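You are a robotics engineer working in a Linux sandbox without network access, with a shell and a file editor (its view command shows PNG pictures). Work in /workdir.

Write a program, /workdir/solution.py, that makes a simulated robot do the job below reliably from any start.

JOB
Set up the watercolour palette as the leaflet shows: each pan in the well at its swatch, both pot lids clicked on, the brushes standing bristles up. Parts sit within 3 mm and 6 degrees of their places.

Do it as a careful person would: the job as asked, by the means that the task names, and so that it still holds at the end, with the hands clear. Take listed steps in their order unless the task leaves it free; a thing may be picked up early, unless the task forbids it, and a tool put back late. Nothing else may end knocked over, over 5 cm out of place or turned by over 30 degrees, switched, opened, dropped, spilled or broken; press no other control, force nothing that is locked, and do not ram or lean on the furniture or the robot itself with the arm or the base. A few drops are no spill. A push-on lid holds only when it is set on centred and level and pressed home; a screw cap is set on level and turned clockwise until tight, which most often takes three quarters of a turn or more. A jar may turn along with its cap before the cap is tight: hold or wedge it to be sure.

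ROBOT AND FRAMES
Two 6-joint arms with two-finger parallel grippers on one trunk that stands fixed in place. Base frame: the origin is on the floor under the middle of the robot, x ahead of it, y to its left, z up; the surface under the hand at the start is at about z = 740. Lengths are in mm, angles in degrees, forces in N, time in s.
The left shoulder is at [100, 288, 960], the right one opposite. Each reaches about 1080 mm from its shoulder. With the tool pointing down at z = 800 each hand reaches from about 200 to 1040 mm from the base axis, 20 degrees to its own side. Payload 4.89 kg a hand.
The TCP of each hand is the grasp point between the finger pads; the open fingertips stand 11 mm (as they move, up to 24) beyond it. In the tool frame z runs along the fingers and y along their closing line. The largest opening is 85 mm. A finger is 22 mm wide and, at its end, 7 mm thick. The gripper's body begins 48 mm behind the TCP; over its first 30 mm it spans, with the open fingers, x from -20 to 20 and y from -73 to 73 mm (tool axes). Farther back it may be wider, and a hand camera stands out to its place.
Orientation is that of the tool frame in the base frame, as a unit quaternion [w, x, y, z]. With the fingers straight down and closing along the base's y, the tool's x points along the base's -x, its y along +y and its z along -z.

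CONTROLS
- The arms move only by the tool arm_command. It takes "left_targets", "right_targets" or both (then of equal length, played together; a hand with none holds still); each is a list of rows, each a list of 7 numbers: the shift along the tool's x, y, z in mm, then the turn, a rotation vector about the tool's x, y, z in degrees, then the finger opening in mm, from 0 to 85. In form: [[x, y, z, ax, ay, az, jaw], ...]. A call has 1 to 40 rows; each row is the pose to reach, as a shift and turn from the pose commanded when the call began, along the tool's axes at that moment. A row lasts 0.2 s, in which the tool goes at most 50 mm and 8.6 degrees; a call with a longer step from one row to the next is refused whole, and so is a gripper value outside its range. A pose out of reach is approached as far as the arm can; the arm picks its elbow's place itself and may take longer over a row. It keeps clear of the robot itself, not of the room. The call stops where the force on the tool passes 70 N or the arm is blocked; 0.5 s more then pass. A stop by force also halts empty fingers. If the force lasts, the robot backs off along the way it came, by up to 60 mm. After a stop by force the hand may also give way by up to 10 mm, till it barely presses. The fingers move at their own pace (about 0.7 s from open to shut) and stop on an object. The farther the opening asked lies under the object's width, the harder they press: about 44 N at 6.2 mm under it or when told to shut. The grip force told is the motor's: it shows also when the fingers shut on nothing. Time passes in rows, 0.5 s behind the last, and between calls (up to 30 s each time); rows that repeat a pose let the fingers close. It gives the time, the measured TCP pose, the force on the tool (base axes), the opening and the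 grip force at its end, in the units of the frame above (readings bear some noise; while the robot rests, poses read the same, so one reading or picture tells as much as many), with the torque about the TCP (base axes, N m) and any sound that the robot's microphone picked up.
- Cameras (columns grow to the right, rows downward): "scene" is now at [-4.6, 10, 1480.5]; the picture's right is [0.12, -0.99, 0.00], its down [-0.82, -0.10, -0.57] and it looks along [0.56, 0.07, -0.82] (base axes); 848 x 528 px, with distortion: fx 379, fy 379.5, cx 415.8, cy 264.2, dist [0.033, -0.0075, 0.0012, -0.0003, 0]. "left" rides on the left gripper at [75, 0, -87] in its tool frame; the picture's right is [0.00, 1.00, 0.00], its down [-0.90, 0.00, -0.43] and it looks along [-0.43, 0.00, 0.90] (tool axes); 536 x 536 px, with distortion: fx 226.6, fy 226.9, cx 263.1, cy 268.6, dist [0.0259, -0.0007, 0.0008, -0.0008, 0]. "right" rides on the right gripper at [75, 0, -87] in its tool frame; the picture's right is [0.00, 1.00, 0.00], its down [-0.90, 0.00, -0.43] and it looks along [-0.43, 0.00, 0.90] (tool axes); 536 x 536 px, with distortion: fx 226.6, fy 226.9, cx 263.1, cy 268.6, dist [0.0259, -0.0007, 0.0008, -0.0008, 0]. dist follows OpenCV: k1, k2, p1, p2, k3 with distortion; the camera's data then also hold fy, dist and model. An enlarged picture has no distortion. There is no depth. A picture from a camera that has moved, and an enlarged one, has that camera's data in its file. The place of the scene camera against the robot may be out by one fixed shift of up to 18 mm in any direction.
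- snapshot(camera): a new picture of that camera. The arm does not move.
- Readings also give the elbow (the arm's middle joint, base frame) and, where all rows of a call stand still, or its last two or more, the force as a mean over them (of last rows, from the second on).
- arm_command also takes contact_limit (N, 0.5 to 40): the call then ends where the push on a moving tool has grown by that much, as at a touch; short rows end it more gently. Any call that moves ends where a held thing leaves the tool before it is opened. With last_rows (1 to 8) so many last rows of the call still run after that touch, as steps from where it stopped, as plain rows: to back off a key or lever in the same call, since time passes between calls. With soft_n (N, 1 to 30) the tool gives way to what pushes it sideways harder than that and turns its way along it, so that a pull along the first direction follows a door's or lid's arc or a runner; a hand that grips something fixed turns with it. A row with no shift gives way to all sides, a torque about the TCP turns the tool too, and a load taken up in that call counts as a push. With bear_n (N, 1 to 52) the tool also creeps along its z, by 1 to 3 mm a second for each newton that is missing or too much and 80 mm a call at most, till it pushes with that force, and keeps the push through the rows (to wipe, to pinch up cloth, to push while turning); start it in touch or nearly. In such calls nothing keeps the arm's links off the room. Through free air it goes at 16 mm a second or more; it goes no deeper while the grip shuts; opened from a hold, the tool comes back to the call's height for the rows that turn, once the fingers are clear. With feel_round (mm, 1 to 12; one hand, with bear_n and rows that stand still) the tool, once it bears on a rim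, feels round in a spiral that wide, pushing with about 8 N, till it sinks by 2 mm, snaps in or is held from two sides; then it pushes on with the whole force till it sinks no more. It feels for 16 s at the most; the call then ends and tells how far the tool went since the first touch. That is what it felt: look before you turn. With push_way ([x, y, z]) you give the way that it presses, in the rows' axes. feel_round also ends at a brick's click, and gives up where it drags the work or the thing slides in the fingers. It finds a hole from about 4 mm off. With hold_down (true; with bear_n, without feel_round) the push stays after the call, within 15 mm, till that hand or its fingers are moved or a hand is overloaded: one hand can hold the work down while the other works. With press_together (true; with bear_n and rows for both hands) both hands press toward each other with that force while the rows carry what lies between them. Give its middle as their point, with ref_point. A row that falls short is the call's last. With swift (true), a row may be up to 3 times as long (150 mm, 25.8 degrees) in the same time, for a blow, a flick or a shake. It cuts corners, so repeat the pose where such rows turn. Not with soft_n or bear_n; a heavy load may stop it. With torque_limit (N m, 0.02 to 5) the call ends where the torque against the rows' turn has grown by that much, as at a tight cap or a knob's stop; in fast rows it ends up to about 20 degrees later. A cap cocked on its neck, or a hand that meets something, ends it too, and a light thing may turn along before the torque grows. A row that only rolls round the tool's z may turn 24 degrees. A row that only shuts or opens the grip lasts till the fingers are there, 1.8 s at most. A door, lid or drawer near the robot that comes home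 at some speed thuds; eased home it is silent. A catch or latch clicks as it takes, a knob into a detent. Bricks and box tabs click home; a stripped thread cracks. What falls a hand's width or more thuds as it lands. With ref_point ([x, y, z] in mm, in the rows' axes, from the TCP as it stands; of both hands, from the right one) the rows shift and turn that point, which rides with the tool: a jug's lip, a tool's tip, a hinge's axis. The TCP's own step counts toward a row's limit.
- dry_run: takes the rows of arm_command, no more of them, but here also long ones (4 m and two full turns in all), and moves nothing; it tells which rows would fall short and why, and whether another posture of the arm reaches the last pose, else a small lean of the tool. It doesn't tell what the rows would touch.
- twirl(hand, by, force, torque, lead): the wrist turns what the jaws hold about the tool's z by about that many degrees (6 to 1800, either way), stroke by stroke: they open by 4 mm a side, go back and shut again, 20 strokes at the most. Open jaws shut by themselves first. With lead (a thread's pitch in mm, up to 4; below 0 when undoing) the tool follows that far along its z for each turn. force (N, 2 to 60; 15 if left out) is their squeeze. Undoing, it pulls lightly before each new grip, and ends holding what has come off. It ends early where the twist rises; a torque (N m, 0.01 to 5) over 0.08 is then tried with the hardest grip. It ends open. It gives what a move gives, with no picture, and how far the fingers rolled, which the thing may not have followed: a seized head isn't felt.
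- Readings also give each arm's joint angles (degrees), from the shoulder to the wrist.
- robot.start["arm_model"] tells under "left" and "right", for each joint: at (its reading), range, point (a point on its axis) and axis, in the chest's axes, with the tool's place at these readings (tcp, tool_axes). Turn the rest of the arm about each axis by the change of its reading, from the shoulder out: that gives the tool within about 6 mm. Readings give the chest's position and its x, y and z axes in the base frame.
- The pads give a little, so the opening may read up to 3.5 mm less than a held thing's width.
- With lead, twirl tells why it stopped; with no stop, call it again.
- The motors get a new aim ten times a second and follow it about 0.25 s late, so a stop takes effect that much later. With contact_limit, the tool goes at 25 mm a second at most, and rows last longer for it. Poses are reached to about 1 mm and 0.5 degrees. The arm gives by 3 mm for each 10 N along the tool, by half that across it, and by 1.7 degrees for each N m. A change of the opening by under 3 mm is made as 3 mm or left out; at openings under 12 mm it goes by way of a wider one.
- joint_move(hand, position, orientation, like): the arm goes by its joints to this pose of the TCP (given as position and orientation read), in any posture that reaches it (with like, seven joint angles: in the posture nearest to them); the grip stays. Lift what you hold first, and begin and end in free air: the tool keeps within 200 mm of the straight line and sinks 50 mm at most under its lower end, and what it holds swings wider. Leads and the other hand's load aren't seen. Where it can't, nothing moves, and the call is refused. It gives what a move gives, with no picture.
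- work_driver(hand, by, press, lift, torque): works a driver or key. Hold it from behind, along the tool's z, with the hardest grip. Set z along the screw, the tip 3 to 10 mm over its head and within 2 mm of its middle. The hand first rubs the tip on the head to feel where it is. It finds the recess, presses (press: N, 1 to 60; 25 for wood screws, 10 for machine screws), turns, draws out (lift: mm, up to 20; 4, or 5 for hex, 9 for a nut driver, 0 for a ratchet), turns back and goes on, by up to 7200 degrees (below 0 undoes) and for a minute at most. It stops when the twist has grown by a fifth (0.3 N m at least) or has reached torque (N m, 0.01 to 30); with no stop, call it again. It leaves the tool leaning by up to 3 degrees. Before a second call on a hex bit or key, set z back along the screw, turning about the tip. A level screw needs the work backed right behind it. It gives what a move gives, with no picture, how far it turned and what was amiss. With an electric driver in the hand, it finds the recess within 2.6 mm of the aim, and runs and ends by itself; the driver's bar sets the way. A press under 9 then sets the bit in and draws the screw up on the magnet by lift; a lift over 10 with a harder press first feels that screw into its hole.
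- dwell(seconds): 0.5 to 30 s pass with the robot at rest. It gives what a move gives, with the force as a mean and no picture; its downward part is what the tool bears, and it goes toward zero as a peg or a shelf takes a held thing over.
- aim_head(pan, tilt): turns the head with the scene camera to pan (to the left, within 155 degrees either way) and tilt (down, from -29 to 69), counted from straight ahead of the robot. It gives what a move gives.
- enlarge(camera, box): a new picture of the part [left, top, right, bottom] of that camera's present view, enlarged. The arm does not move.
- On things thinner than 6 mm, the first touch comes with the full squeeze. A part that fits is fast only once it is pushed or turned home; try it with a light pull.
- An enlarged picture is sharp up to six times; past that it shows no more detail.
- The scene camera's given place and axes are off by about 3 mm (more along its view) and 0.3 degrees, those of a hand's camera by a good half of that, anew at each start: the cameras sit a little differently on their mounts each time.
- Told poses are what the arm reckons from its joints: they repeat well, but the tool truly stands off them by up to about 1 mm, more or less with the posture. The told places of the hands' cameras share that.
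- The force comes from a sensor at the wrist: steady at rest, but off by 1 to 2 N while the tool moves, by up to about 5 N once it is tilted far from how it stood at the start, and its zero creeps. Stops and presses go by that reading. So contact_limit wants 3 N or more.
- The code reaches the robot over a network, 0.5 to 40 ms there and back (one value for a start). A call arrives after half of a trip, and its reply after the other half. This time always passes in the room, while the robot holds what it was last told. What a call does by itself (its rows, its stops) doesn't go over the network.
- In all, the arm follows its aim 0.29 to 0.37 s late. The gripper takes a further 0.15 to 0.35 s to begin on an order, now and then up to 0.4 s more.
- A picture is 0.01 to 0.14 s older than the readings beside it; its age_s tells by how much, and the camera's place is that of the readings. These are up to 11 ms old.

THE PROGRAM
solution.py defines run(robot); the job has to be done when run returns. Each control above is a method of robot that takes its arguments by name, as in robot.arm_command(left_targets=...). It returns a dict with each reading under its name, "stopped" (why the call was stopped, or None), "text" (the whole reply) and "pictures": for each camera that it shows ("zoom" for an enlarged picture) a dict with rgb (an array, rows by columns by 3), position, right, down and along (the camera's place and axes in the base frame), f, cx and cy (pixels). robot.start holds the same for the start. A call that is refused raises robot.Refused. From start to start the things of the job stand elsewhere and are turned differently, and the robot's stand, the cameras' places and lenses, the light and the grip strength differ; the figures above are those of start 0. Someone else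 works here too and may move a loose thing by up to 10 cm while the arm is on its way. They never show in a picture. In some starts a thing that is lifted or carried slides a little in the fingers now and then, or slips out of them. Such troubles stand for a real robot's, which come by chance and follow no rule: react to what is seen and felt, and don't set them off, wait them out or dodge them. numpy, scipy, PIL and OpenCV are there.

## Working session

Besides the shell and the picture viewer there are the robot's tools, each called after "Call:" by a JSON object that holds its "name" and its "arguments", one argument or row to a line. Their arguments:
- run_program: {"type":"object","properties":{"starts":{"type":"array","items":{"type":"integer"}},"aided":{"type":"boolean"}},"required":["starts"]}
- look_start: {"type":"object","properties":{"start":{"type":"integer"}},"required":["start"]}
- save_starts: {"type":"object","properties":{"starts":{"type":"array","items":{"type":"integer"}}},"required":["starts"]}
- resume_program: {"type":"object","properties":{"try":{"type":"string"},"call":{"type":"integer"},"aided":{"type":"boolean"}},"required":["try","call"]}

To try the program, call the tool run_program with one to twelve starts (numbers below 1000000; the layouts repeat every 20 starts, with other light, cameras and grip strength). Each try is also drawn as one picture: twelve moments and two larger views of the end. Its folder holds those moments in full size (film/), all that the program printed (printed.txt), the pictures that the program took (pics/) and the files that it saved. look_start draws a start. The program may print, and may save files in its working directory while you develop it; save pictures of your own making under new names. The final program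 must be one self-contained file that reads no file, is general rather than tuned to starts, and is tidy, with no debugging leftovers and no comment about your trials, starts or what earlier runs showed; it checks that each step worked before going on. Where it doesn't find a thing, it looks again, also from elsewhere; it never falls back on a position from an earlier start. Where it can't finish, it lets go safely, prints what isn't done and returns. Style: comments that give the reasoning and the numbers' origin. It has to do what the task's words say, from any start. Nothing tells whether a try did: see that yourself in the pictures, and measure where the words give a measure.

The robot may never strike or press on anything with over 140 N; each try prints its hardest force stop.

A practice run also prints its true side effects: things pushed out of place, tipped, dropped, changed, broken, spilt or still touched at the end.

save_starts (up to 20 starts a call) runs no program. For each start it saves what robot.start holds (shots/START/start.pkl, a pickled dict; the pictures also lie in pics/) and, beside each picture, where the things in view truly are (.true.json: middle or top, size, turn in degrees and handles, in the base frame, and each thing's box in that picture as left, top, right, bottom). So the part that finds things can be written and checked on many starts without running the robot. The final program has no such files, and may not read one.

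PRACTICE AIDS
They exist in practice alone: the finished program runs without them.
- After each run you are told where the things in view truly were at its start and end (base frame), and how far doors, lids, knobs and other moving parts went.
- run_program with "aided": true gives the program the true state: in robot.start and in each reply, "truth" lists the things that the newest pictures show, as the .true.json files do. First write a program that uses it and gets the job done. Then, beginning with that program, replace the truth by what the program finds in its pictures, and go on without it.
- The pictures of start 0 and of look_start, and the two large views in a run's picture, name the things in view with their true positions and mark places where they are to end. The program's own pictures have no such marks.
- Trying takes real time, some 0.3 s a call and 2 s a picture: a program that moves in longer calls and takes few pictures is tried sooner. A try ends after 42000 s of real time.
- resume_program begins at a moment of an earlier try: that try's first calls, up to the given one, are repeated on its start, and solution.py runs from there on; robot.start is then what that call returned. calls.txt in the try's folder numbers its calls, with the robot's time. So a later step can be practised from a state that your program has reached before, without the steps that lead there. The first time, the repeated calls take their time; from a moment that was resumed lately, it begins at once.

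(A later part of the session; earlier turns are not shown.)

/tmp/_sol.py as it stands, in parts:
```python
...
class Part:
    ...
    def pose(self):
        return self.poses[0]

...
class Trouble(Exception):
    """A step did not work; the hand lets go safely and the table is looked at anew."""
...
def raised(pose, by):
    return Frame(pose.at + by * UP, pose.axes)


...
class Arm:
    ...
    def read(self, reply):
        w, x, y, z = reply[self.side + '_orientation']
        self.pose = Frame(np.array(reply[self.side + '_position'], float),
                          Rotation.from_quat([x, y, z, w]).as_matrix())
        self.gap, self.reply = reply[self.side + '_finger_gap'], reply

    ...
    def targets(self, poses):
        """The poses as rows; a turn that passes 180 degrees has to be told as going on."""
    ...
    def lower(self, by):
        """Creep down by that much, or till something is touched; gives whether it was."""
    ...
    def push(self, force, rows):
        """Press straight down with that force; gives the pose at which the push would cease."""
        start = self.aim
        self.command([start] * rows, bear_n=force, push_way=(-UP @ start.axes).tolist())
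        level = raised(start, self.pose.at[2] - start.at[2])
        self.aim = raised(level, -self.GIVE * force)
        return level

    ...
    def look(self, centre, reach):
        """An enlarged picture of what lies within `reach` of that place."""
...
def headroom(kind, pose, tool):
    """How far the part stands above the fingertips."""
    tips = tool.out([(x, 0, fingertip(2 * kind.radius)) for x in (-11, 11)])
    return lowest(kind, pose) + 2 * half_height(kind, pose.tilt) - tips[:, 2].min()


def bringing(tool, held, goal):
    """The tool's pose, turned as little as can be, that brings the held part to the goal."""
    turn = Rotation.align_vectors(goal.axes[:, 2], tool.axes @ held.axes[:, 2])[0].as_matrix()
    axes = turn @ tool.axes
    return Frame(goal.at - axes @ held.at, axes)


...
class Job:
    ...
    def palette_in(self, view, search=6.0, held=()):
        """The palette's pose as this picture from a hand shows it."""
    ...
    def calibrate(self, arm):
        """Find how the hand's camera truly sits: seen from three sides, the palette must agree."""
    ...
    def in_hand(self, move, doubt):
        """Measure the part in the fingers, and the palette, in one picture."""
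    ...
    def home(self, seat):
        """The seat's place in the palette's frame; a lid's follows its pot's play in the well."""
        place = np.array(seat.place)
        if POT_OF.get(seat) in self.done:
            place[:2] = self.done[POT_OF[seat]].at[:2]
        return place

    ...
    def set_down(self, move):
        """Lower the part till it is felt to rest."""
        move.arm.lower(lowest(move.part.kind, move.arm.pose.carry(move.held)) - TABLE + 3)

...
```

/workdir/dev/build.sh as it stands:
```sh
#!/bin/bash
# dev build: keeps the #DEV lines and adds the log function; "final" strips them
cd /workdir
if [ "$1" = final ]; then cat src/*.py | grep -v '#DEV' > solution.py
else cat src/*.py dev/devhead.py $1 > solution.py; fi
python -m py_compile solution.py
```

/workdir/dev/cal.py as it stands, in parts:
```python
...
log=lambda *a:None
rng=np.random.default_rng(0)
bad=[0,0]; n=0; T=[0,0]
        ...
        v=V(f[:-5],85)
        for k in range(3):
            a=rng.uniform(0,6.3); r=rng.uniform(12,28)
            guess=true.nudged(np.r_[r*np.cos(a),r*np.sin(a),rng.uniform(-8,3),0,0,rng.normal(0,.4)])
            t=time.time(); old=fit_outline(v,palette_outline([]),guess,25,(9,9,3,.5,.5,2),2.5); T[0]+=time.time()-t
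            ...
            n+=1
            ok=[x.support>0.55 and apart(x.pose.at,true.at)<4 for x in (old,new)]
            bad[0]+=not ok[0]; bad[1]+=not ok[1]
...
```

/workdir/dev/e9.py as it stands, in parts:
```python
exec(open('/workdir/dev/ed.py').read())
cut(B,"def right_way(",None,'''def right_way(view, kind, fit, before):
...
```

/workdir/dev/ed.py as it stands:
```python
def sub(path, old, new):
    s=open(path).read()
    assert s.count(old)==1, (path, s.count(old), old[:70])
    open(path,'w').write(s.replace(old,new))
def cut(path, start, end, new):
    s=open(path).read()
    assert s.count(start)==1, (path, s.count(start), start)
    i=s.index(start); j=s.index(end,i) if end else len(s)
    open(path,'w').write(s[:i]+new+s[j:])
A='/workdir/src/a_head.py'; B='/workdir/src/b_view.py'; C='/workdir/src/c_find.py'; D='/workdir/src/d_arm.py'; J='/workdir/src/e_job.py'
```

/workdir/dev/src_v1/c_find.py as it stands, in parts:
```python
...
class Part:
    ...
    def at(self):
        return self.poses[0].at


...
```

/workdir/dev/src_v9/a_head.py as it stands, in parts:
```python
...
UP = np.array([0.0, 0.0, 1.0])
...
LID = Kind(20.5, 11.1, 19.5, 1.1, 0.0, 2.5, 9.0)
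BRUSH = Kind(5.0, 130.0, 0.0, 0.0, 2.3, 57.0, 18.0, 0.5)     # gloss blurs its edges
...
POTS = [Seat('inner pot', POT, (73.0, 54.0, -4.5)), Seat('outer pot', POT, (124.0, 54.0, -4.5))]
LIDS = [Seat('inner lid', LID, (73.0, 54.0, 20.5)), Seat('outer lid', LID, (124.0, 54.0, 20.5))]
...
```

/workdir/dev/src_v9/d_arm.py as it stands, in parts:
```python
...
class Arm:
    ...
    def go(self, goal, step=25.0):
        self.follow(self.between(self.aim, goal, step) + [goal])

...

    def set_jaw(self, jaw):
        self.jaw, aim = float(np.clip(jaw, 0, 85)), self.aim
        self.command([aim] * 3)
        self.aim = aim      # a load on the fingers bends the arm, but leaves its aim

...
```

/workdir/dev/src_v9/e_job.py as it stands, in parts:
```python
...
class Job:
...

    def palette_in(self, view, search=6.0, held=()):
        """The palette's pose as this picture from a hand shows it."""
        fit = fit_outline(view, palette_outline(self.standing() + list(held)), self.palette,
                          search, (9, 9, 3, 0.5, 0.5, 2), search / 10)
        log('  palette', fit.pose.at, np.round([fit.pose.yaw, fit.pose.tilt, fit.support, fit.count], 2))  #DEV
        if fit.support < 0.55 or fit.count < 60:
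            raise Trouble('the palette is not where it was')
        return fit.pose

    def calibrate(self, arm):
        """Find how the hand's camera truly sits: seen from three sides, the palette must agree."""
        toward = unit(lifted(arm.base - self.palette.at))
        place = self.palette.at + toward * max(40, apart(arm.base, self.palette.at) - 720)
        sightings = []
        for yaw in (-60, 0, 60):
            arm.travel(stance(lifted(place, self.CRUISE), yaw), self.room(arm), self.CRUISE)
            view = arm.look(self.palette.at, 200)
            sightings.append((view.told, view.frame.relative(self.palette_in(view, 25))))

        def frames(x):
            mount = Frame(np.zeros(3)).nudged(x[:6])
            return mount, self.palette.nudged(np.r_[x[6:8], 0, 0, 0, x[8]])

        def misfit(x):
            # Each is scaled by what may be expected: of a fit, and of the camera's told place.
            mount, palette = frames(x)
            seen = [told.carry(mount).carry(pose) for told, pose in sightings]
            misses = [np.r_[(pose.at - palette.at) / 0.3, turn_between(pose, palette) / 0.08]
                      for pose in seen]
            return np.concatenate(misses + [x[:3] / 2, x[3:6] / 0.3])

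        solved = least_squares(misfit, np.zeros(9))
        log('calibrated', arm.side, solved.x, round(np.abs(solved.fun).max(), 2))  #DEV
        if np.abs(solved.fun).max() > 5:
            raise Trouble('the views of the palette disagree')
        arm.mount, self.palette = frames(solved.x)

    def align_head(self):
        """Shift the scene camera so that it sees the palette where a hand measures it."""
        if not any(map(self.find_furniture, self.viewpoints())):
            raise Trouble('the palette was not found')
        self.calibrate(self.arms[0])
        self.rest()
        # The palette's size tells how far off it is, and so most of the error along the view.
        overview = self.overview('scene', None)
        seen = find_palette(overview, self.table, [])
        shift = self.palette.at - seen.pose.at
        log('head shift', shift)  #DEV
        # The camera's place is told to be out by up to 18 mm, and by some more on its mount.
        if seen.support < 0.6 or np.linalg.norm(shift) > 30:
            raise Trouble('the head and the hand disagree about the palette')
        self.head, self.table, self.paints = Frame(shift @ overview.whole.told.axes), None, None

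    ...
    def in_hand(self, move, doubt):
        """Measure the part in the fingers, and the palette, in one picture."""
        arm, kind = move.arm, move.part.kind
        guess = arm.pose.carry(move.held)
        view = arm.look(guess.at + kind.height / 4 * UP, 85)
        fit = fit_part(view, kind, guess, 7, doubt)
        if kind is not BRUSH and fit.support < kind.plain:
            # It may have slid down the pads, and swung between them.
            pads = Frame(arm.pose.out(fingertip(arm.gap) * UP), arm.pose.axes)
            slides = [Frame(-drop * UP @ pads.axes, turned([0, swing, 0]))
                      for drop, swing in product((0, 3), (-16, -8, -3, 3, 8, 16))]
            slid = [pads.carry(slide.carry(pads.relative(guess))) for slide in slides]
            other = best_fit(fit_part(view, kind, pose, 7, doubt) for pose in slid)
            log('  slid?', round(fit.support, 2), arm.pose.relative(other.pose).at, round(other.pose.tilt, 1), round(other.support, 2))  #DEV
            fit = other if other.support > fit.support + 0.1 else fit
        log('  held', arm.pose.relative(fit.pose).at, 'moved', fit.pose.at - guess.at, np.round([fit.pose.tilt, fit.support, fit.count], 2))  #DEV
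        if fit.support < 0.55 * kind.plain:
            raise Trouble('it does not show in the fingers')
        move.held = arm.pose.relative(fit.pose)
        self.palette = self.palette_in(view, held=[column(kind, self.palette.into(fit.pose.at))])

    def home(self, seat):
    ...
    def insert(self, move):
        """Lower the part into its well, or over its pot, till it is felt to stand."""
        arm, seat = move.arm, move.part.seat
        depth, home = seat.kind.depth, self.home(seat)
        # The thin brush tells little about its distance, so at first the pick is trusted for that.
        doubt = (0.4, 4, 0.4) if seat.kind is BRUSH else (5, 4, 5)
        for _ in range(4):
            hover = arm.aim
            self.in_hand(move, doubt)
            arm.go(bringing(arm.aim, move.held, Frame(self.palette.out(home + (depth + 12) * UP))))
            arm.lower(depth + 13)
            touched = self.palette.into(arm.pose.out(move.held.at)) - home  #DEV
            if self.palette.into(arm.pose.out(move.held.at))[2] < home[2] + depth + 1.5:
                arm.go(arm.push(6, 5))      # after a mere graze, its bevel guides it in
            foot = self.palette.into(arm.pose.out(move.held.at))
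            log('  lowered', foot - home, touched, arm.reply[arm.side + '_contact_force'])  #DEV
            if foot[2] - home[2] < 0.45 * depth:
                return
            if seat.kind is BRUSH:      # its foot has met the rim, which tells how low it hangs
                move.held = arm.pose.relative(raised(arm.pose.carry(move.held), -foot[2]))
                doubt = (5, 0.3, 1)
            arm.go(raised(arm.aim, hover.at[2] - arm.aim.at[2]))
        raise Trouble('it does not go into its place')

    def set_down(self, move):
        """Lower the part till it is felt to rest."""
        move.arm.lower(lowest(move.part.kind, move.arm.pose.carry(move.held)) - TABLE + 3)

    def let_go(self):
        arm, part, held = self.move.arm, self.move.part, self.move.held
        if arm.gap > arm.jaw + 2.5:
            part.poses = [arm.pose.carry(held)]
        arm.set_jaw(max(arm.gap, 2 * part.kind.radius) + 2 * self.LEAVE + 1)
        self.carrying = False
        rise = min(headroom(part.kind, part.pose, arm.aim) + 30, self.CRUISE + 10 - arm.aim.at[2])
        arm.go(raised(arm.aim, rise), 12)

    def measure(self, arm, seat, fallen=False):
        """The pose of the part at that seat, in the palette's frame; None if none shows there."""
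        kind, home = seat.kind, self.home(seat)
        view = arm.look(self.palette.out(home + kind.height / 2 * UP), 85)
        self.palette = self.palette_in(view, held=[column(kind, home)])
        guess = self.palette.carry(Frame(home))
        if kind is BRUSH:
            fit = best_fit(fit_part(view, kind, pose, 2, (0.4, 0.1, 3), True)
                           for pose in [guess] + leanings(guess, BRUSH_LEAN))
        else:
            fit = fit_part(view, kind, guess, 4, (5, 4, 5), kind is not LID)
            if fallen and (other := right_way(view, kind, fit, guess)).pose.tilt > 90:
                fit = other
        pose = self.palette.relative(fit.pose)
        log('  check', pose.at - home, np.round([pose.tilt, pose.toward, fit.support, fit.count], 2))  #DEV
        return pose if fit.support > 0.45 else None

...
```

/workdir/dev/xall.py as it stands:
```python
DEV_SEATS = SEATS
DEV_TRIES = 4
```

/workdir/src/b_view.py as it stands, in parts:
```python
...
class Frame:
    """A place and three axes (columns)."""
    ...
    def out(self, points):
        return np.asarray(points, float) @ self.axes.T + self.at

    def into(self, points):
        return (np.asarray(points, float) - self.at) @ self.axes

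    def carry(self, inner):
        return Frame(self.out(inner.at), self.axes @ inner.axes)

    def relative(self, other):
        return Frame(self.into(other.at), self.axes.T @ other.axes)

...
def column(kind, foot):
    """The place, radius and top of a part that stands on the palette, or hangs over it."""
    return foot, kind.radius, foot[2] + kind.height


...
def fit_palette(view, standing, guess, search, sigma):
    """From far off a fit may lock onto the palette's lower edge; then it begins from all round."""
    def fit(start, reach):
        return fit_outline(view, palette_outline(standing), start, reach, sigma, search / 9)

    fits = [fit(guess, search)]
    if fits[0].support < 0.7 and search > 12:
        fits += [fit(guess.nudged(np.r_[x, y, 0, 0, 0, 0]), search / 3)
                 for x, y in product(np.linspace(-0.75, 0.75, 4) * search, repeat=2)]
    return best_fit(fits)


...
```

```bash
cd /workdir && python - <<'E'
exec(open('dev/ed.py').read())
sub(B,'''    """From far off a fit may lock onto the palette's lower edge; then it begins from all round."""
''','''    """A long search may end on a lower edge, or one well on; then it begins from all round."""
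''')
sub(B,"if fits[0].support < 0.7 and search > 12:","if fits[0].support < 0.85 and search > 12:")
cut(J,"    def palette_in(self, view, search=6.0, held=()):","    def calibrate(self, arm):",'''    def palette_in(self, arm, view, search=6.0, held=()):
        """The palette's pose as this picture from that hand shows it."""
        standing, sigma = self.standing() + list(held), (9, 9, 3, 0.5, 0.5, 2)
        fit = fit_palette(view, standing, self.palette, search, sigma)
        if fit.count < 60:      # little of it shows round a seat at its corner, so look wider
            fit = fit_palette(arm.look(self.palette.at, 300), standing, self.palette, search, sigma)
        log('  palette', fit.pose.at, np.round([fit.pose.yaw, fit.pose.tilt, fit.support, fit.count], 2))  #DEV
        if fit.support < 0.55 or fit.count < 60:
            raise Trouble('the palette is not where it was')
        return fit.pose

''')
sub(J,"self.palette_in(view, 25)))","self.palette_in(arm, view, 30)))")
sub(J,'''        self.palette = self.palette_in(view, held=[column(kind, self.palette.into(fit.pose.at))])
''','''        hanging = column(kind, self.palette.into(fit.pose.at))
        self.palette = self.palette_in(arm, view, held=[hanging])
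''')
sub(J,"self.palette_in(view, held=[column(kind, home)])","self.palette_in(arm, view, held=[column(kind, home)])")
sub(J,'''        rise = min(headroom(part.kind, part.pose, arm.aim) + 30, self.CRUISE + 10 - arm.aim.at[2])
        arm.go(raised(arm.aim, rise), 12)
''','''        rise = min(headroom(part.kind, part.pose, arm.aim), self.CRUISE - 20 - arm.aim.at[2])
        arm.go(raised(arm.aim, max(rise, 0) + 30), 12)
''')
sub(D,'''    def set_jaw(self, jaw):''','''    def feel(self, width):
        """Bearing on a rim, feel round in a spiral that wide till the load sinks; then ease off."""
        force, down = 8, (-UP @ self.aim.axes).tolist()
        self.read(self.robot.arm_command(**self.targets([self.aim] * 2), bear_n=force,
                                         feel_round=width, push_way=down))
        log('  felt', self.pose.at - self.aim.at, self.reply['stopped'], self.reply.get('heard'))  #DEV
        # Only where nothing is found does the call run out, and leave its push on.
        self.aim = raised(self.pose, 0 if self.reply['stopped'] else -self.GIVE * force)
        self.go(self.pose)

    def set_jaw(self, jaw):''')
cut(J,"        # The thin brush tells little about its distance","    def set_down(self, move):",'''        # The thin brush tells little about its distance, so at first the pick is trusted for that.
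        doubt = (0.4, 4, 0.4) if seat.kind is BRUSH else (5, 4, 5)

        def height():
            return self.palette.into(arm.pose.out(move.held.at))[2] - home[2]

        for _ in range(4):
            hover = arm.aim
            self.in_hand(move, doubt)
            arm.go(bringing(arm.aim, move.held, Frame(self.palette.out(home + (depth + 12) * UP))))
            arm.lower(depth + 13)
            touched = self.palette.into(arm.pose.out(move.held.at)) - home  #DEV
            if height() < depth + 1.5:
                arm.go(arm.push(6, 5))      # after a mere graze, its bevel guides it in
                if seat.kind is LID and height() > 0.45 * depth:    # but a lid has no bevel
                    arm.feel(2)
            log('  lowered', self.palette.into(arm.pose.out(move.held.at)) - home, touched, arm.reply[arm.side + '_contact_force'])  #DEV
            if height() < 0.45 * depth:
                return
            if seat.kind is BRUSH:      # its foot has met the rim, which tells how low it hangs
                move.held = arm.pose.relative(raised(arm.pose.carry(move.held), depth - height()))
                doubt = (5, 0.3, 1)
            arm.go(raised(arm.aim, hover.at[2] - arm.aim.at[2]))
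        raise Trouble('it does not go into its place')

''')
E
sed -i 's/apart(x.pose.at,true.at)<4/apart(x.pose.at,true.at)<9/' dev/cal.py
(timeout 550 python dev/cal.py 0 > /tmp/c0.txt 2>&1 &) ; timeout 550 python dev/cal.py 1; sleep 15; cat /tmp/c0.txt
```

```text
runs/036_start49/pics/010_zoom.json [-21.88  12.66  -7.89] 0.43 0.72 [ 0.11 47.98 -0.1 ]
90 [6, 1] [0.49 0.85]
runs/036_start48/pics/010_zoom.json [-21.88  12.66  -7.89] 0.61 0.67 [-0.56 47.96 -0.21]
87 [3, 1] [0.49 0.89]
```

```bash
cd /workdir && sed -i 's/rng.uniform(-8,3)/rng.uniform(-4.5,4.5)/; s/default_rng(0)/default_rng(5+int(sys.argv[1]))/; s/for k in range(3)/for k in range(6)/' dev/cal.py
(timeout 570 python dev/cal.py 0 > /tmp/c0.txt 2>&1 &) ; timeout 570 python dev/cal.py 1; sleep 8; cat /tmp/c0.txt
```

```text
180 [4, 0] [0.5 0.6]
174 [5, 0] [0.51 0.59]
```

```bash
cd /workdir && grep -h "calibrated" runs/03[3-7]_*/log.txt | awk '{print $NF}' | sort -n | tail -8 | xargs; python - <<'E'
exec(open('dev/ed.py').read())
sub(J,'''        self.calibrate(self.arms[0])
''','''        self.calibrate(self.arms[len(self.failures[None]) % 2])     # after a failure, the other
''')
E
cat > dev/xlid.py <<'E'

# only pots and lids; the lids are aimed 1.2 mm off, so that they have to be felt on
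_due, _insert, _home = Job.due, Job.insert, Job.home
Job.due = lambda self, seat: seat in POTS + LIDS and _due(self, seat)
_rng = np.random.default_rng(1)
def _off_insert(self, move):
    a = _rng.uniform(0, 6.3)
    off = 1.2 * np.array([np.cos(a), np.sin(a), 0]) * (move.part.kind is LID)
    log('  OFFSET', off)
    Job.home = lambda self, seat: _home(self, seat) + off
    try: _insert(self, move)
    finally: Job.home = _home
Job.insert = _off_insert
E
dev/build.sh "dev/xall.py dev/xlid.py"
```

```text
2.32 2.55 2.95 3.16 3.22 3.47 3.73 4.19
```

Call:
{"name": "run_program", "arguments": {
  "starts": [50,51,59,45,6,54]
}}

```text
start 50: the program ran to its end; ended at 195 s after 140 calls; force stops 0; side effects: none; picture: runs/040_start50/film.png
truly, at the start (base frame, mm): wooden palette middle [590.0, 123.0, 751.0], turned -90.0 degrees; deep white pan middle [430.0, 499.0, 746.0], turned 103.0 degrees; deep silver pan middle [431.0, 171.0, 746.0], turned 115.0 degrees; deep gold pan middle [420.0, 323.0, 746.0], turned -61.0 degrees; deep copper pan middle [695.0, 347.0, 746.0], turned -156.0 degrees; deep bronze pan middle [412.0, 19.0, 746.0], turned -13.0 degrees; deep red pan middle [521.0, 380.0, 746.0], turned -75.0 degrees; deep pink pan middle [415.0, 246.0, 746.0], turned -13.0 degrees; deep purple pan middle [518.0, 310.0, 746.0], turned -90.0 degrees; deep blue pan middle [412.0, 80.0, 746.0], turned 23.0 degrees; deep teal pan middle [487.0, 451.0, 746.0], turned -103.0 degrees; deep green pan middle [415.0, 387.0, 746.0], turned 141.0 degrees; deep black pan middle [755.0, 441.0, 746.0], turned 95.0 degrees; steel water pot middle [603.0, -133.0, 757.0], turned -73.0 degrees; steel water pot middle [536.0, -93.0, 757.0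], turned -66.0 degrees; mixing dish middle [380.0, -48.0, 748.0], turned 120.0 degrees
truly, at the end (base frame, mm): wooden palette middle [590.0, 123.0, 751.0], turned -90.0 degrees; deep white pan middle [430.0, 499.0, 746.0], turned 103.0 degrees; deep silver pan middle [431.0, 171.0, 746.0], turned 115.0 degrees; deep gold pan middle [420.0, 323.0, 746.0], turned -61.0 degrees; deep copper pan middle [695.0, 347.0, 746.0], turned -156.0 degrees; deep bronze pan middle [412.0, 19.0, 746.0], turned -13.0 degrees; deep red pan middle [521.0, 380.0, 746.0], turned -75.0 degrees; deep pink pan middle [415.0, 246.0, 746.0], turned -13.0 degrees; deep purple pan middle [518.0, 310.0, 746.0], turned -90.0 degrees; deep blue pan middle [412.0, 80.0, 746.0], turned 23.0 degrees; deep teal pan middle [487.0, 451.0, 746.0], turned -103.0 degrees; deep green pan middle [415.0, 387.0, 746.0], turned 141.0 degrees; deep black pan middle [755.0, 441.0, 746.0], turned 95.0 degrees; steel water pot middle [644.0, -2.0, 774.0], turned -13.0 degrees; steel water pot middle [643.0, 50.0, 774.0], turned -56.0 degrees; mixing dish middle [380.0, -48.0, 748.0], turned 120.0 degrees
Not done: white pan, silver pan, gold pan, copper pan, bronze pan, red pan, pink pan, purple pan, blue pan, teal pan, green pan, black pan, dish, red brush, blue brush.

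start 51: the program ran to its end; ended at 237 s after 144 calls; force stops 0; side effects: none; picture: runs/040_start51/film.png
truly, at the start (base frame, mm): wooden palette middle [759.0, 177.0, 751.0], turned 95.0 degrees; deep white pan middle [670.0, 454.0, 746.0], turned 145.0 degrees; deep silver pan middle [555.0, 161.0, 746.0], turned -68.0 degrees; deep gold pan middle [525.0, 419.0, 746.0], turned 126.0 degrees; deep copper pan middle [780.0, 376.0, 746.0], turned 4.0 degrees; deep bronze pan middle [625.0, 225.0, 746.0], turned -77.0 degrees; deep red pan middle [757.0, 485.0, 746.0], turned -92.0 degrees; deep pink pan middle [523.0, 252.0, 746.0], turned 116.0 degrees; deep purple pan middle [834.0, 381.0, 746.0], turned -73.0 degrees; deep blue pan middle [598.0, 89.0, 746.0], turned -108.0 degrees; deep teal pan middle [595.0, 357.0, 746.0], turned -71.0 degrees; deep green pan middle [594.0, 476.0, 746.0], turned 57.0 degrees; deep black pan middle [735.0, 429.0, 746.0], turned 4.0 degrees; steel water pot middle [908.0, -94.0, 757.0], turned 167.0 degrees; steel water pot middle [723.0, -80.0, 757.0], turned -122.0 degrees; mixing dish middle [792.0, -24.0, 748.0], turned 178.0 degrees
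truly, at the end (base frame, mm): wooden palette middle [759.0, 177.0, 751.0], turned 95.0 degrees; deep white pan middle [670.0, 454.0, 746.0], turned 145.0 degrees; deep silver pan middle [555.0, 161.0, 746.0], turned -68.0 degrees; deep gold pan middle [525.0, 419.0, 746.0], turned 126.0 degrees; deep copper pan middle [780.0, 376.0, 746.0], turned 4.0 degrees; deep bronze pan middle [625.0, 225.0, 746.0], turned -77.0 degrees; deep red pan middle [757.0, 485.0, 746.0], turned -92.0 degrees; deep pink pan middle [523.0, 252.0, 746.0], turned 116.0 degrees; deep purple pan middle [834.0, 381.0, 746.0], turned -73.0 degrees; deep blue pan middle [598.0, 89.0, 746.0], turned -108.0 degrees; deep teal pan middle [595.0, 357.0, 746.0], turned -71.0 degrees; deep green pan middle [594.0, 476.0, 746.0], turned 57.0 degrees; deep black pan middle [735.0, 429.0, 746.0], turned 4.0 degrees; steel water pot middle [696.0, 296.0, 774.0], turned -111.0 degrees; steel water pot middle [700.0, 246.0, 774.0], turned -106.0 degrees; mixing dish middle [792.0, -24.0, 748.0], turned 178.0 degrees
Not done: white pan, silver pan, gold pan, copper pan, bronze pan, red pan, pink pan, purple pan, blue pan, teal pan, green pan, black pan, dish, red brush, blue brush.

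start 59: the program ran to its end; ended at 190 s after 141 calls; force stops 0; side effects: none; picture: runs/040_start59/film.png
truly, at the start (base frame, mm): wooden palette middle [658.0, 158.0, 751.0], turned -86.0 degrees; deep white pan middle [557.0, 462.0, 746.0], turned -70.0 degrees; deep silver pan middle [426.0, 152.0, 746.0], turned 19.0 degrees; deep gold pan middle [508.0, 267.0, 746.0], turned 18.0 degrees; deep copper pan middle [706.0, 390.0, 746.0], turned 165.0 degrees; deep bronze pan middle [517.0, 98.0, 746.0], turned 109.0 degrees; deep red pan middle [563.0, 561.0, 746.0], turned -51.0 degrees; deep pink pan middle [451.0, 281.0, 746.0], turned -83.0 degrees; deep purple pan middle [633.0, 423.0, 746.0], turned -111.0 degrees; deep blue pan middle [485.0, 192.0, 746.0], turned 155.0 degrees; deep teal pan middle [479.0, 337.0, 746.0], turned -83.0 degrees; deep green pan middle [432.0, 504.0, 746.0], turned 115.0 degrees; deep black pan middle [687.0, 488.0, 746.0], turned 11.0 degrees; steel water pot middle [676.0, -46.0, 757.0], turned -79.0 degrees; steel water pot middle [616.0, -34.0, 757.0], turned -94.0 degrees; mixing dish middle [567.0, -181.0, 748.0], turned -86.0 degrees
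truly, at the end (base frame, mm): wooden palette middle [658.0, 158.0, 751.0], turned -86.0 degrees; deep white pan middle [557.0, 462.0, 746.0], turned -70.0 degrees; deep silver pan middle [426.0, 152.0, 746.0], turned 19.0 degrees; deep gold pan middle [508.0, 267.0, 746.0], turned 18.0 degrees; deep copper pan middle [706.0, 390.0, 746.0], turned 165.0 degrees; deep bronze pan middle [517.0, 98.0, 746.0], turned 109.0 degrees; deep red pan middle [563.0, 561.0, 746.0], turned -51.0 degrees; deep pink pan middle [451.0, 281.0, 746.0], turned -83.0 degrees; deep purple pan middle [633.0, 423.0, 746.0], turned -111.0 degrees; deep blue pan middle [485.0, 192.0, 746.0], turned 155.0 degrees; deep teal pan middle [479.0, 337.0, 746.0], turned -83.0 degrees; deep green pan middle [432.0, 504.0, 746.0], turned 115.0 degrees; deep black pan middle [687.0, 488.0, 746.0], turned 11.0 degrees; steel water pot middle [721.0, 38.0, 774.0], turned -98.0 degrees; steel water pot middle [718.0, 89.0, 774.0], turned -53.0 degrees; mixing dish middle [567.0, -181.0, 748.0], turned -86.0 degrees
Not done: white pan, silver pan, gold pan, copper pan, bronze pan, red pan, pink pan, purple pan, blue pan, teal pan, green pan, black pan, dish, red brush, blue brush.

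start 45: the program ran to its end; ended at 208 s after 152 calls; force stops 0; side effects: none; picture: runs/040_start45/film.png
truly, at the start (base frame, mm): wooden palette middle [665.0, 177.0, 751.0], turned -91.0 degrees; deep white pan middle [543.0, 450.0, 746.0], turned 114.0 degrees; deep silver pan middle [496.0, 123.0, 746.0], turned 41.0 degrees; deep gold pan middle [497.0, 376.0, 746.0], turned -157.0 degrees; deep copper pan middle [692.0, 375.0, 746.0], turned 58.0 degrees; deep bronze pan middle [507.0, 185.0, 746.0], turned 72.0 degrees; deep red pan middle [642.0, 462.0, 746.0], turned 122.0 degrees; deep pink pan middle [492.0, 276.0, 746.0], turned -94.0 degrees; deep purple pan middle [609.0, 384.0, 746.0], turned -114.0 degrees; deep blue pan middle [413.0, 155.0, 746.0], turned 27.0 degrees; deep teal pan middle [555.0, 378.0, 746.0], turned -90.0 degrees; deep green pan middle [430.0, 464.0, 746.0], turned 21.0 degrees; deep black pan middle [798.0, 523.0, 746.0], turned 5.0 degrees; steel water pot middle [728.0, -17.0, 757.0], turned -64.0 degrees; steel water pot middle [516.0, 62.0, 757.0], turned -98.0 degrees; mixing dish middle [580.0, -183.0, 748.0], turned -116.0 degrees
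truly, at the end (base frame, mm): wooden palette middle [665.0, 177.0, 751.0], turned -91.0 degrees; deep white pan middle [543.0, 450.0, 746.0], turned 114.0 degrees; deep silver pan middle [496.0, 123.0, 746.0], turned 41.0 degrees; deep gold pan middle [497.0, 376.0, 746.0], turned -157.0 degrees; deep copper pan middle [692.0, 375.0, 746.0], turned 58.0 degrees; deep bronze pan middle [507.0, 185.0, 746.0], turned 72.0 degrees; deep red pan middle [642.0, 462.0, 746.0], turned 122.0 degrees; deep pink pan middle [492.0, 276.0, 746.0], turned -94.0 degrees; deep purple pan middle [609.0, 384.0, 746.0], turned -114.0 degrees; deep blue pan middle [413.0, 155.0, 746.0], turned 27.0 degrees; deep teal pan middle [555.0, 378.0, 746.0], turned -90.0 degrees; deep green pan middle [430.0, 464.0, 746.0], turned 21.0 degrees; deep black pan middle [798.0, 523.0, 746.0], turned 5.0 degrees; steel water pot middle [717.0, 51.0, 774.0], turned -61.0 degrees; steel water pot middle [718.0, 103.0, 774.0], turned -118.0 degrees; mixing dish middle [580.0, -183.0, 748.0], turned -116.0 degrees
inner pot: it is not where it was seen
Not done: white pan, silver pan, gold pan, copper pan, bronze pan, red pan, pink pan, purple pan, blue pan, teal pan, green pan, black pan, dish, red brush, blue brush.

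start 6: the program ran to its end; ended at 188 s after 146 calls; force stops 0; side effects: none; picture: runs/040_start6/film.png
truly, at the start (base frame, mm): wooden palette middle [708.0, 99.0, 751.0], turned -89.0 degrees; deep white pan middle [671.0, 393.0, 746.0], turned -115.0 degrees; deep silver pan middle [521.0, 205.0, 746.0], turned -161.0 degrees; deep gold pan middle [538.0, 375.0, 746.0], turned -108.0 degrees; deep copper pan middle [836.0, 243.0, 746.0], turned -94.0 degrees; deep bronze pan middle [518.0, -20.0, 746.0], turned 42.0 degrees; deep red pan middle [750.0, 513.0, 746.0], turned -64.0 degrees; deep pink pan middle [543.0, 264.0, 746.0], turned 160.0 degrees; deep purple pan middle [776.0, 297.0, 746.0], turned -55.0 degrees; deep blue pan middle [518.0, 122.0, 746.0], turned -21.0 degrees; deep teal pan middle [648.0, 298.0, 746.0], turned 118.0 degrees; deep green pan middle [629.0, 484.0, 746.0], turned -131.0 degrees; deep black pan middle [854.0, 441.0, 746.0], turned -42.0 degrees; steel water pot middle [849.0, -63.0, 757.0], turned -69.0 degrees; steel water pot middle [772.0, -93.0, 757.0], turned -97.0 degrees; mixing dish middle [816.0, -230.0, 748.0], turned 76.0 degrees
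truly, at the end (base frame, mm): wooden palette middle [708.0, 99.0, 751.0], turned -89.0 degrees; deep white pan middle [671.0, 393.0, 746.0], turned -115.0 degrees; deep silver pan middle [521.0, 205.0, 746.0], turned -161.0 degrees; deep gold pan middle [538.0, 375.0, 746.0], turned -108.0 degrees; deep copper pan middle [836.0, 243.0, 746.0], turned -94.0 degrees; deep bronze pan middle [518.0, -20.0, 746.0], turned 42.0 degrees; deep red pan middle [750.0, 513.0, 746.0], turned -64.0 degrees; deep pink pan middle [543.0, 264.0, 746.0], turned 160.0 degrees; deep purple pan middle [776.0, 297.0, 746.0], turned -55.0 degrees; deep blue pan middle [518.0, 122.0, 746.0], turned -21.0 degrees; deep teal pan middle [648.0, 298.0, 746.0], turned 118.0 degrees; deep green pan middle [629.0, 484.0, 746.0], turned -131.0 degrees; deep black pan middle [854.0, 441.0, 746.0], turned -42.0 degrees; steel water pot middle [764.0, -25.0, 774.0], turned -6.0 degrees; steel water pot middle [764.0, 27.0, 774.0], turned -144.0 degrees; mixing dish middle [816.0, -230.0, 748.0], turned 76.0 degrees
Not done: white pan, silver pan, gold pan, copper pan, bronze pan, red pan, pink pan, purple pan, blue pan, teal pan, green pan, black pan, dish, red brush, blue brush.

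start 54: the program ran to its end; ended at 190 s after 145 calls; force stops 0; side effects: none; picture: runs/040_start54/film.png
truly, at the start (base frame, mm): wooden palette middle [744.0, 145.0, 751.0], turned -90.0 degrees; deep white pan middle [612.0, 456.0, 746.0], turned -92.0 degrees; deep silver pan middle [599.0, 194.0, 746.0], turned 44.0 degrees; deep gold pan middle [493.0, 371.0, 746.0], turned -13.0 degrees; deep copper pan middle [799.0, 333.0, 746.0], turned -90.0 degrees; deep bronze pan middle [544.0, 22.0, 746.0], turned 169.0 degrees; deep red pan middle [695.0, 415.0, 746.0], turned -88.0 degrees; deep pink pan middle [524.0, 237.0, 746.0], turned 162.0 degrees; deep purple pan middle [722.0, 359.0, 746.0], turned -101.0 degrees; deep blue pan middle [527.0, 93.0, 746.0], turned -169.0 degrees; deep teal pan middle [618.0, 278.0, 746.0], turned -150.0 degrees; deep green pan middle [655.0, 350.0, 746.0], turned -154.0 degrees; deep black pan middle [862.0, 418.0, 746.0], turned -88.0 degrees; steel water pot middle [775.0, -73.0, 757.0], turned 11.0 degrees; steel water pot middle [700.0, -87.0, 757.0], turned -166.0 degrees; mixing dish middle [613.0, -64.0, 748.0], turned -75.0 degrees
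truly, at the end (base frame, mm): wooden palette middle [744.0, 145.0, 751.0], turned -90.0 degrees; deep white pan middle [612.0, 456.0, 746.0], turned -92.0 degrees; deep silver pan middle [599.0, 194.0, 746.0], turned 44.0 degrees; deep gold pan middle [493.0, 371.0, 746.0], turned -13.0 degrees; deep copper pan middle [799.0, 333.0, 746.0], turned -90.0 degrees; deep bronze pan middle [544.0, 22.0, 746.0], turned 169.0 degrees; deep red pan middle [695.0, 415.0, 746.0], turned -88.0 degrees; deep pink pan middle [524.0, 237.0, 746.0], turned 162.0 degrees; deep purple pan middle [722.0, 359.0, 746.0], turned -101.0 degrees; deep blue pan middle [527.0, 93.0, 746.0], turned -169.0 degrees; deep teal pan middle [618.0, 278.0, 746.0], turned -150.0 degrees; deep green pan middle [655.0, 350.0, 746.0], turned -154.0 degrees; deep black pan middle [862.0, 418.0, 746.0], turned -88.0 degrees; steel water pot middle [800.0, 22.0, 774.0], turned 72.0 degrees; steel water pot middle [799.0, 73.0, 774.0], turned -167.0 degrees; mixing dish middle [613.0, -64.0, 748.0], turned -75.0 degrees
Not done: white pan, silver pan, gold pan, copper pan, bronze pan, red pan, pink pan, purple pan, blue pan, teal pan, green pan, black pan, dish, red brush, blue brush.
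```

```bash
cd /workdir && for s in 50 51 59 45 6 54; do echo "#### $s"; grep -h "^==\|OFFSET\|felt\|lowered\|check\|snap\|TROUBLE\|calibrated" runs/040_start$s/log.txt | grep -v REPLY | cut -c1-170; done
```

```text
#### 50
calibrated left [  0.01   2.32  -1.45   0.05   0.03   0.01 -14.07   9.54   0.  ] 1.43
== inner pot 28.7 64
  OFFSET [-0. -0.  0.]
  lowered [0.4  0.09 0.69] [ 0.3   0.19 -0.01] [0.3, -0.3, 0.2]
  check [ 0.11  0.24 -0.06] [  0.1  164.89   1.   128.  ]
== outer pot 63.7 99
calibrated right [-1.15  0.99  2.77  0.06  0.01  0.04  1.14  0.72  0.03] 1.77
  OFFSET [ 0. -0.  0.]
  lowered [ 0.1   0.21 -0.21] [ 0.15  0.15 -0.21] [0.1, 0.8, 0.2]
  check [ 0.16  0.09 -0.26] [   0.05 -148.66    0.97  128.  ]
== inner lid 63.7 141
  OFFSET [0.74 0.95 0.  ]
  felt [-0.7 -1.8 -6.6] stopped in row 2 (left hand): it sank and bears again, or is held from two sides; the commanded pose is now the measured one None
  lowered [ 1.93 -0.38  2.42] [0.43 0.49 9.02] [0.1, -0.4, 2.5]
  check [ 0.64 -0.53  1.89] [  0.22 163.39   0.9   97.  ]
   15 [ 0.5   0.61 -2.69] [-1.1, 1.3, 14.4] snap
  check [ 0.2  -0.86  0.69] [  0.22 172.29   0.93  97.  ]
== outer lid 152.0 208
  OFFSET [ 1.14 -0.36  0.  ]
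  lowered [-0.58 -0.24  2.04] [-0.36  0.26  8.04] [0.2, 0.5, 3.0]
  check [ 0.15 -0.26  1.49] [ 0.25 53.4   0.84 97.  ]
   27 [-0.94  1.04 -0.78] [-3.9, -2.3, 26.7] snap
  check [0.03 0.07 0.32] [ 0.28 50.65  0.85 97.  ]
#### 51
calibrated left [-1.31  1.54  1.34 -0.01 -0.04  0.01 -8.39 -6.24  0.01] 2.92
== inner pot 20.3 50
  OFFSET [-0. -0.  0.]
  lowered [ 0.03  0.25 -0.29] [ 0.2   0.1  -0.29] [2.4, -0.2, 0.4]
  check [-0.04  0.32 -0.41] [  0.36 -32.19   0.94 128.  ]
== outer pot 65.0 104
calibrated right [-0.33 -0.26 -3.46  0.05 -0.01  0.   -0.3  -0.09  0.04] 1.73
  OFFSET [ 0. -0.  0.]
  lowered [ 0.08 -0.31 -0.6 ] [ 0.04 -0.1  -0.6 ] [1.0, 1.1, 2.2]
  check [ 0.07 -0.13 -0.7 ] [  0.13  77.76   0.98 128.  ]
== inner lid 65.0 155
  OFFSET [0.74 0.95 0.  ]
  felt [ 2.42 -0.5  -7.15] stopped in row 2 (left hand): it sank and bears again, or is held from two sides; the commanded pose is now the measured one None
  lowered [-0.76 -2.54  1.17] [-0.26 -0.93  8.27] [-0.3, 0.2, 1.3]
  check [ 0.11 -1.66  1.13] [  0.29 -52.59   0.72  97.  ]
   27 [-0.38 -0.7   0.15] [-6.1, 0.2, 28.6] snap
  check [-0.42 -1.39 -0.14] [  0.27 -19.16   0.73  98.  ]
== outer lid 172.1 241
  OFFSET [ 1.14 -0.36  0.  ]
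  felt [-0.76 -0.36 -6.85] stopped in row 2 (left hand): it sank and bears again, or is held from two sides; the commanded pose is now the measured one None
  lowered [-0.02  0.09  1.15] [ 0.02 -0.84  7.65] [-0.2, -0.4, 1.7]
  check [-0.62 -0.01  0.9 ] [  0.62 -14.71   0.81  97.  ]
   27 [ 0.36 -0.81  0.87] [-6.5, 0.6, 27.1] snap
  check [-0.61 -0.24 -0.33] [  0.91 -20.87   0.81  97.  ]
#### 59
calibrated left [-1.24  0.86  0.97 -0.11  0.07  0.07 -1.47 15.85  0.18] 0.98
== inner pot 19.4 50
  OFFSET [-0. -0.  0.]
  lowered [0.32 0.24 0.96] [ 0.37  0.68 -0.14] [0.1, -0.1, -0.1]
  check [ 0.36  0.47 -0.18] [  0.11 149.24   0.98 128.  ]
== outer pot 52.8 87
  OFFSET [ 0. -0.  0.]
  lowered [0.38 0.34 0.49] [ 0.43  0.1  -0.31] [-0.8, 0.4, 0.1]
  check [ 0.42  0.22 -0.2 ] [  0.2  139.76   0.95 128.  ]
== inner lid 83.6 118
  OFFSET [0.74 0.95 0.  ]
  felt [-0.36 -0.41 -6.62] stopped in row 2 (left hand): it sank and bears again, or is held from two sides; the commanded pose is now the measured one None
  lowered [ 0.26 -0.24  1.81] [-0.42  0.05  8.5 ] [0.0, 0.3, 1.2]
  check [0.73 0.05 1.6 ] [ 0.46 67.33  0.79 97.  ]
   27 [-0.15  0.3  -1.62] [-6.5, 3.1, 26.7] snap
  check [0.29 0.38 0.29] [ 0.15 33.67  0.79 97.  ]
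== outer lid 131.8 179
calibrated right [ 0.97 -0.49  2.93 -0.14  0.09  0.01 -0.24 -0.09 -0.06] 1.46
  OFFSET [ 1.14 -0.36  0.  ]
  felt [ 1.37 -0.68 -5.63] stopped in row 2 (right hand): it sank and bears again, or is held from two sides; the commanded pose is now the measured one None
  lowered [0.88 1.78 2.89] [0.26 0.65 8.39] [-0.7, -0.1, 3.2]
  check [ 0.16 -0.06  1.67] [ 0.12 87.54  0.82 97.  ]
   15 [-0.11  0.88 -1.44] [-1.9, -2.5, 13.6] snap
  check [0.16 0.1  0.44] [ 0.16 76.7   0.83 97.  ]
#### 45
calibrated left [  1.57   0.92  -0.65  -0.06  -0.12  -0.11   8.21 -11.68   0.31] 0.84
== inner pot 18.5 44
TROUBLE it is not where it was seen
== inner pot 45.7 88
calibrated right [-0.45  1.44  0.51  0.08 -0.05 -0.01  0.49 -0.5  -0.09] 0.95
  OFFSET [-0. -0.  0.]
  lowered [-0.08  0.31  0.45] [ 0.01  0.51 -0.25] [-0.4, 0.0, 0.2]
  check [ 0.34  0.35 -0.23] [  0.38 153.16   0.89 128.  ]
== outer pot 45.7 130
  OFFSET [ 0. -0.  0.]
  lowered [-0.22  0.07  0.8 ] [ 0.18 -0.03 -0.1 ] [1.1, 0.2, -0.5]
  check [ 0.32  0.08 -0.21] [  0.26 155.11   1.   128.  ]
== inner lid 113.3 166
  OFFSET [0.74 0.95 0.  ]
  felt [ 1.6  -1.08 -5.62] stopped in row 2 (left hand): it sank and bears again, or is held from two sides; the commanded pose is now the measured one None
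  lowered [1.28 1.56 2.95] [0.41 0.09 8.65] [0.4, 0.4, 0.8]
  check [-0.38 -0.12  1.75] [  0.26 171.01   0.92  96.  ]
   27 [-0.46  1.43 -1.48] [-3.6, 2.7, 26.1] snap
  check [-0.05 -0.23  0.6 ] [  0.13 141.15   0.9   97.  ]
== outer lid 163.5 234
  OFFSET [ 1.14 -0.36  0.  ]
  felt [ 0.65  0.27 -6.62] stopped in row 2 (left hand): it sank and bears again, or is held from two sides; the commanded pose is now the measured one None
  lowered [-0.43  0.54  2.04] [-0.5  -0.53  8.74] [0.5, 0.2, 0.4]
  check [0.73 0.3  1.72] [  0.21 155.86   0.89  97.  ]
   27 [-0.32  0.25 -1.27] [-6.7, 5.2, 25.8] snap
  check [0.49 0.2  0.52] [  0.32 166.13   0.89  98.  ]
#### 6
calibrated left [ 1.93 -0.38  1.54  0.06  0.05 -0.03 -1.01 -2.42 -0.32] 1.22
== inner pot 20.4 49
calibrated right [-0.22 -0.11 -2.57 -0.06 -0.12 -0.04 -0.6   1.46 -0.25] 1.55
  OFFSET [-0. -0.  0.]
  lowered [-0.1   0.12  0.64] [-0.01 -0.08  0.14] [0.6, -0.2, -0.4]
  check [ 0.02 -0.2  -0.03] [  0.2  136.66   0.97 128.  ]
== outer pot 20.4 93
  OFFSET [ 0. -0.  0.]
  lowered [ 0.51 -0.11  0.8 ] [0.37 0.05 0.  ] [-0.1, -0.4, -0.2]
  check [ 0.42 -0.28 -0.24] [  0.11 -99.04   0.97 128.  ]
== inner lid 20.4 127
  OFFSET [0.74 0.95 0.  ]
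  felt [-1.72 -0.18 -6.72] stopped in row 2 (right hand): it sank and bears again, or is held from two sides; the commanded pose is now the measured one None
  lowered [ 0.23 -1.8   1.65] [-0.07  0.16  8.45] [0.3, -0.2, 0.7]
  check [-0.01  0.33  1.38] [  0.03 -15.63   0.9   98.  ]
   27 [-0.46  1.44 -1.66] [-2.5, -2.1, 26.8] snap
  check [-0.34  0.86  0.25] [ 0.03 95.79  0.89 98.  ]
== outer lid 20.4 190
  OFFSET [ 1.14 -0.36  0.  ]
  felt [ 0.19  0.81 -6.25] stopped in row 2 (right hand): it sank and bears again, or is held from two sides; the commanded pose is now the measured one None
  lowered [-0.73  0.49  2.62] [0.1  0.38 8.72] [0.0, 0.0, 2.6]
  check [0.15 0.1  1.51] [ 0.23 47.59  0.85 97.  ]
   15 [-0.2   0.52 -1.21] [-3.3, -1.8, 15.1] snap
  check [-0.23  0.1   0.33] [ 0.19 74.86  0.84 97.  ]
#### 54
calibrated left [ 1.36  1.01 -2.98  0.02 -0.06 -0.07  9.01 12.52 -0.13] 1.49
== inner pot 19.4 50
  OFFSET [-0. -0.  0.]
  lowered [0.51 0.02 0.85] [ 0.54 -0.17 -0.05] [0.2, 0.4, -0.2]
  check [ 0.58  0.14 -0.16] [  0.16 162.54   1.   128.  ]
== outer pot 54.0 88
calibrated right [ 1.89 -1.42 -2.64  0.09  0.04 -0.04  0.55  0.24 -0.06] 1.61
  OFFSET [ 0. -0.  0.]
  lowered [0.39 0.25 0.19] [0.49 0.15 0.19] [0.9, -0.1, 0.9]
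  check [ 0.2   0.27 -0.07] [   0.05 -142.58    0.99  128.  ]
== inner lid 54.0 128
  OFFSET [0.74 0.95 0.  ]
  felt [-0.35  2.25 -6.92] stopped in row 2 (right hand): it sank and bears again, or is held from two sides; the commanded pose is now the measured one None
  lowered [-2.43 -0.21  1.29] [-0.47  0.42  8.3 ] [0.4, -0.2, 1.4]
  check [-1.07  0.38  1.69] [ 0.28 93.46  0.92 97.  ]
   27 [ 0.07  0.72 -1.07] [-5.2, -2.7, 26.4] snap
  check [-1.26  0.61  0.52] [  0.3  101.25   0.9   97.  ]
== outer lid 54.0 200
  OFFSET [ 1.14 -0.36  0.  ]
  felt [ 1.44  1.94 -5.82] stopped in row 2 (right hand): it sank and bears again, or is held from two sides; the commanded pose is now the measured one None
  lowered [-1.93  1.64  3.08] [0.37 0.21 8.98] [0.4, 0.0, 2.3]
  check [-0.17  0.39  1.75] [ 0.28 86.92  0.84 97.  ]
   15 [-0.68 -0.24 -0.44] [-2.0, 0.5, 14.5] snap
  check [-0.48  0.43  0.53] [  0.39 105.51   0.85  97.  ]
```

```bash
cd /workdir && python - <<'E'
import glob,re,numpy as np,collections
rows=collections.defaultdict(list)
for f in sorted(glob.glob('runs/03[3-7]_start*/log.txt')+glob.glob('runs/040_start*/log.txt')):
    for blk in open(f).read().split('\n== ')[1:]:
        name=re.match(r'(\D+) ',blk).group(1); kind=name.split()[-1]
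        for m in re.finditer(r'  check \[(.*?)\] \[(.*?)\]',blk):
            a=np.array(m.group(1).split(),float); b=np.array(m.group(2).split(),float)
            rows[kind].append((np.hypot(*a[:2]),a[2],b[0],b[2],f.split('/')[1]))
for k,v in rows.items():
    A=np.array([r[:4] for r in v])
    print(k,len(v))
    for i,n in enumerate(['lat','z','tilt','supp']):
        s=np.sort(A[:,i]); print('  ',n,s[:4].round(2),np.median(s).round(2),s[-8:].round(2))
E
grep -h "calibrated" runs/03[3-7]_*/log.txt | sort -k1,1 | awk '$NF>2.9' ; grep -B8 "calibrated.* 4.19" runs/03[3-7]_*/log.txt
```

```text
pan 287
   lat [0.06 0.06 0.06 0.07] 0.46 [0.69 0.69 0.69 0.7  0.7  0.71 0.72 0.74]
   z [-0.34 -0.25 -0.25 -0.23] 0.05 [0.39 0.41 0.42 0.44 0.47 0.59 0.63 0.73]
   tilt [0.   0.01 0.01 0.02] 0.12 [0.44 0.48 0.5  0.58 0.65 0.65 0.85 0.86]
   supp [0.6  0.71 0.74 0.76] 0.98 [1. 1. 1. 1. 1. 1. 1. 1.]
dish 24
   lat [0.02 0.06 0.13 0.2 ] 0.32 [0.53 0.54 0.58 0.59 0.6  0.6  0.63 0.7 ]
   z [-0.38 -0.27 -0.26 -0.23] -0.16 [-0.1  -0.08 -0.05 -0.01 -0.01  0.01  0.06  0.47]
   tilt [0.05 0.07 0.07 0.08] 0.17 [0.22 0.22 0.22 0.22 0.31 0.33 0.35 0.43]
   supp [0.67 0.9  0.93 0.94] 0.96 [0.96 0.97 0.97 0.97 0.97 0.98 0.98 0.99]
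pot 62
   lat [0.06 0.08 0.12 0.13] 0.35 [0.67 0.73 0.75 0.84 3.53 3.87 4.05 4.88]
   z [-0.7  -0.56 -0.53 -0.53] -0.2 [-7.000e-02 -6.000e-02 -3.000e-02  0.000e+00  3.294e+01  3.411e+01
  3.502e+01  3.504e+01]
   tilt [0.04 0.05 0.05 0.07] 0.2 [  0.37   0.38   0.53   0.92 176.31 176.57 177.11 177.54]
   supp [0.19 0.23 0.28 0.28] 0.97 [1. 1. 1. 1. 1. 1. 1. 1.]
lid 126
   lat [0.03 0.04 0.04 0.08] 0.49 [1.08 1.1  1.13 1.14 1.15 1.4  1.45 1.66]
   z [-0.33 -0.29 -0.2  -0.14] 0.61 [1.77 1.77 1.78 1.79 1.82 1.85 1.86 1.89]
   tilt [0.02 0.03 0.03 0.03] 0.25 [0.59 0.62 0.63 0.65 0.69 0.75 0.85 0.91]
   supp [0.72 0.72 0.73 0.73] 0.86 [0.91 0.92 0.92 0.92 0.92 0.93 0.93 0.93]
brush 82
   lat [0.02 0.03 0.04 0.04] 0.17 [0.28 0.3  0.31 0.34 0.37 0.37 0.41 0.52]
   z [ 0. -0.  0. -0.] 0.0 [-0.  0. -0.  0. -0.  0.  0. -0.]
   tilt [0.07 0.09 0.1  0.1 ] 0.35 [1.9  2.16 2.66 3.47 4.25 5.05 5.43 5.51]
   supp [0.6  0.62 0.63 0.63] 0.81 [0.91 0.91 0.92 0.93 0.93 0.94 0.97 0.98]
calibrated left [-0.48  2.75  0.9   0.05  0.08  0.05 -5.57 11.98  0.04] 4.19
calibrated left [-0.74  2.5   0.89 -0.01  0.12  0.06 -5.51 11.98  0.03] 2.95
calibrated left [-1.26  1.58  1.18  0.   -0.06  0.03 -8.5  -6.2  -0.01] 3.22
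calibrated right [ 0.5  -0.09  0.4  -0.07  0.21  0.08  0.07  1.11  0.13] 3.16
calibrated right [-0.49 -1.7   0.16  0.11  0.11  0.06  0.36  0.03 -0.46] 3.47
calibrated right [-0.83  0.09 -2.19 -0.03  0.02  0.03  0.06 -1.06 -0.03] 3.73
runs/034_start19/log.txt-['stopped', 'text', 'clock', 'left_position', 'left_orientation', 'left_contact_force', 'left_moment', 'left_finger_gap', 'left_finger_force', 'left_joint angles', 'left_elbow', 'right_position', 'right_orientation', 'right_contact_force', 'right_moment', 'right_finger_gap', 'right_finger_force', 'right_joint angles', 'right_elbow', "right joints allow a turn about the tool's z of", 'chest position', 'chest axes', 'head pan, tilt', 'pictures', 'arm_model']
runs/034_start19/log.txt-survey palette [664.2  147.35 757.36] -85.59 0.83 leaflet [819.91 185.39 740.  ] block [ 502.8  -112.05  767.  ] 0.6
runs/034_start19/log.txt-  route 3 z 1150 925 least 34.8 ends 34.8
runs/034_start19/log.txt-  palette [657.26 161.76 761.72] [-85.54   0.15   0.76 978.  ]
runs/034_start19/log.txt-  route 3 z 925 925 least 162.4 ends 162.4
runs/034_start19/log.txt-  palette [656.16 159.43 761.89] [ -85.53    0.04    0.79 1057.  ]
runs/034_start19/log.txt-  route 3 z 925 925 least 162.4 ends 162.4
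runs/034_start19/log.txt-  palette [657.15 156.95 761.46] [ -85.54    0.45    0.74 1043.  ]
runs/034_start19/log.txt:calibrated left [-0.48  2.75  0.9   0.05  0.08  0.05 -5.57 11.98  0.04] 4.19
```

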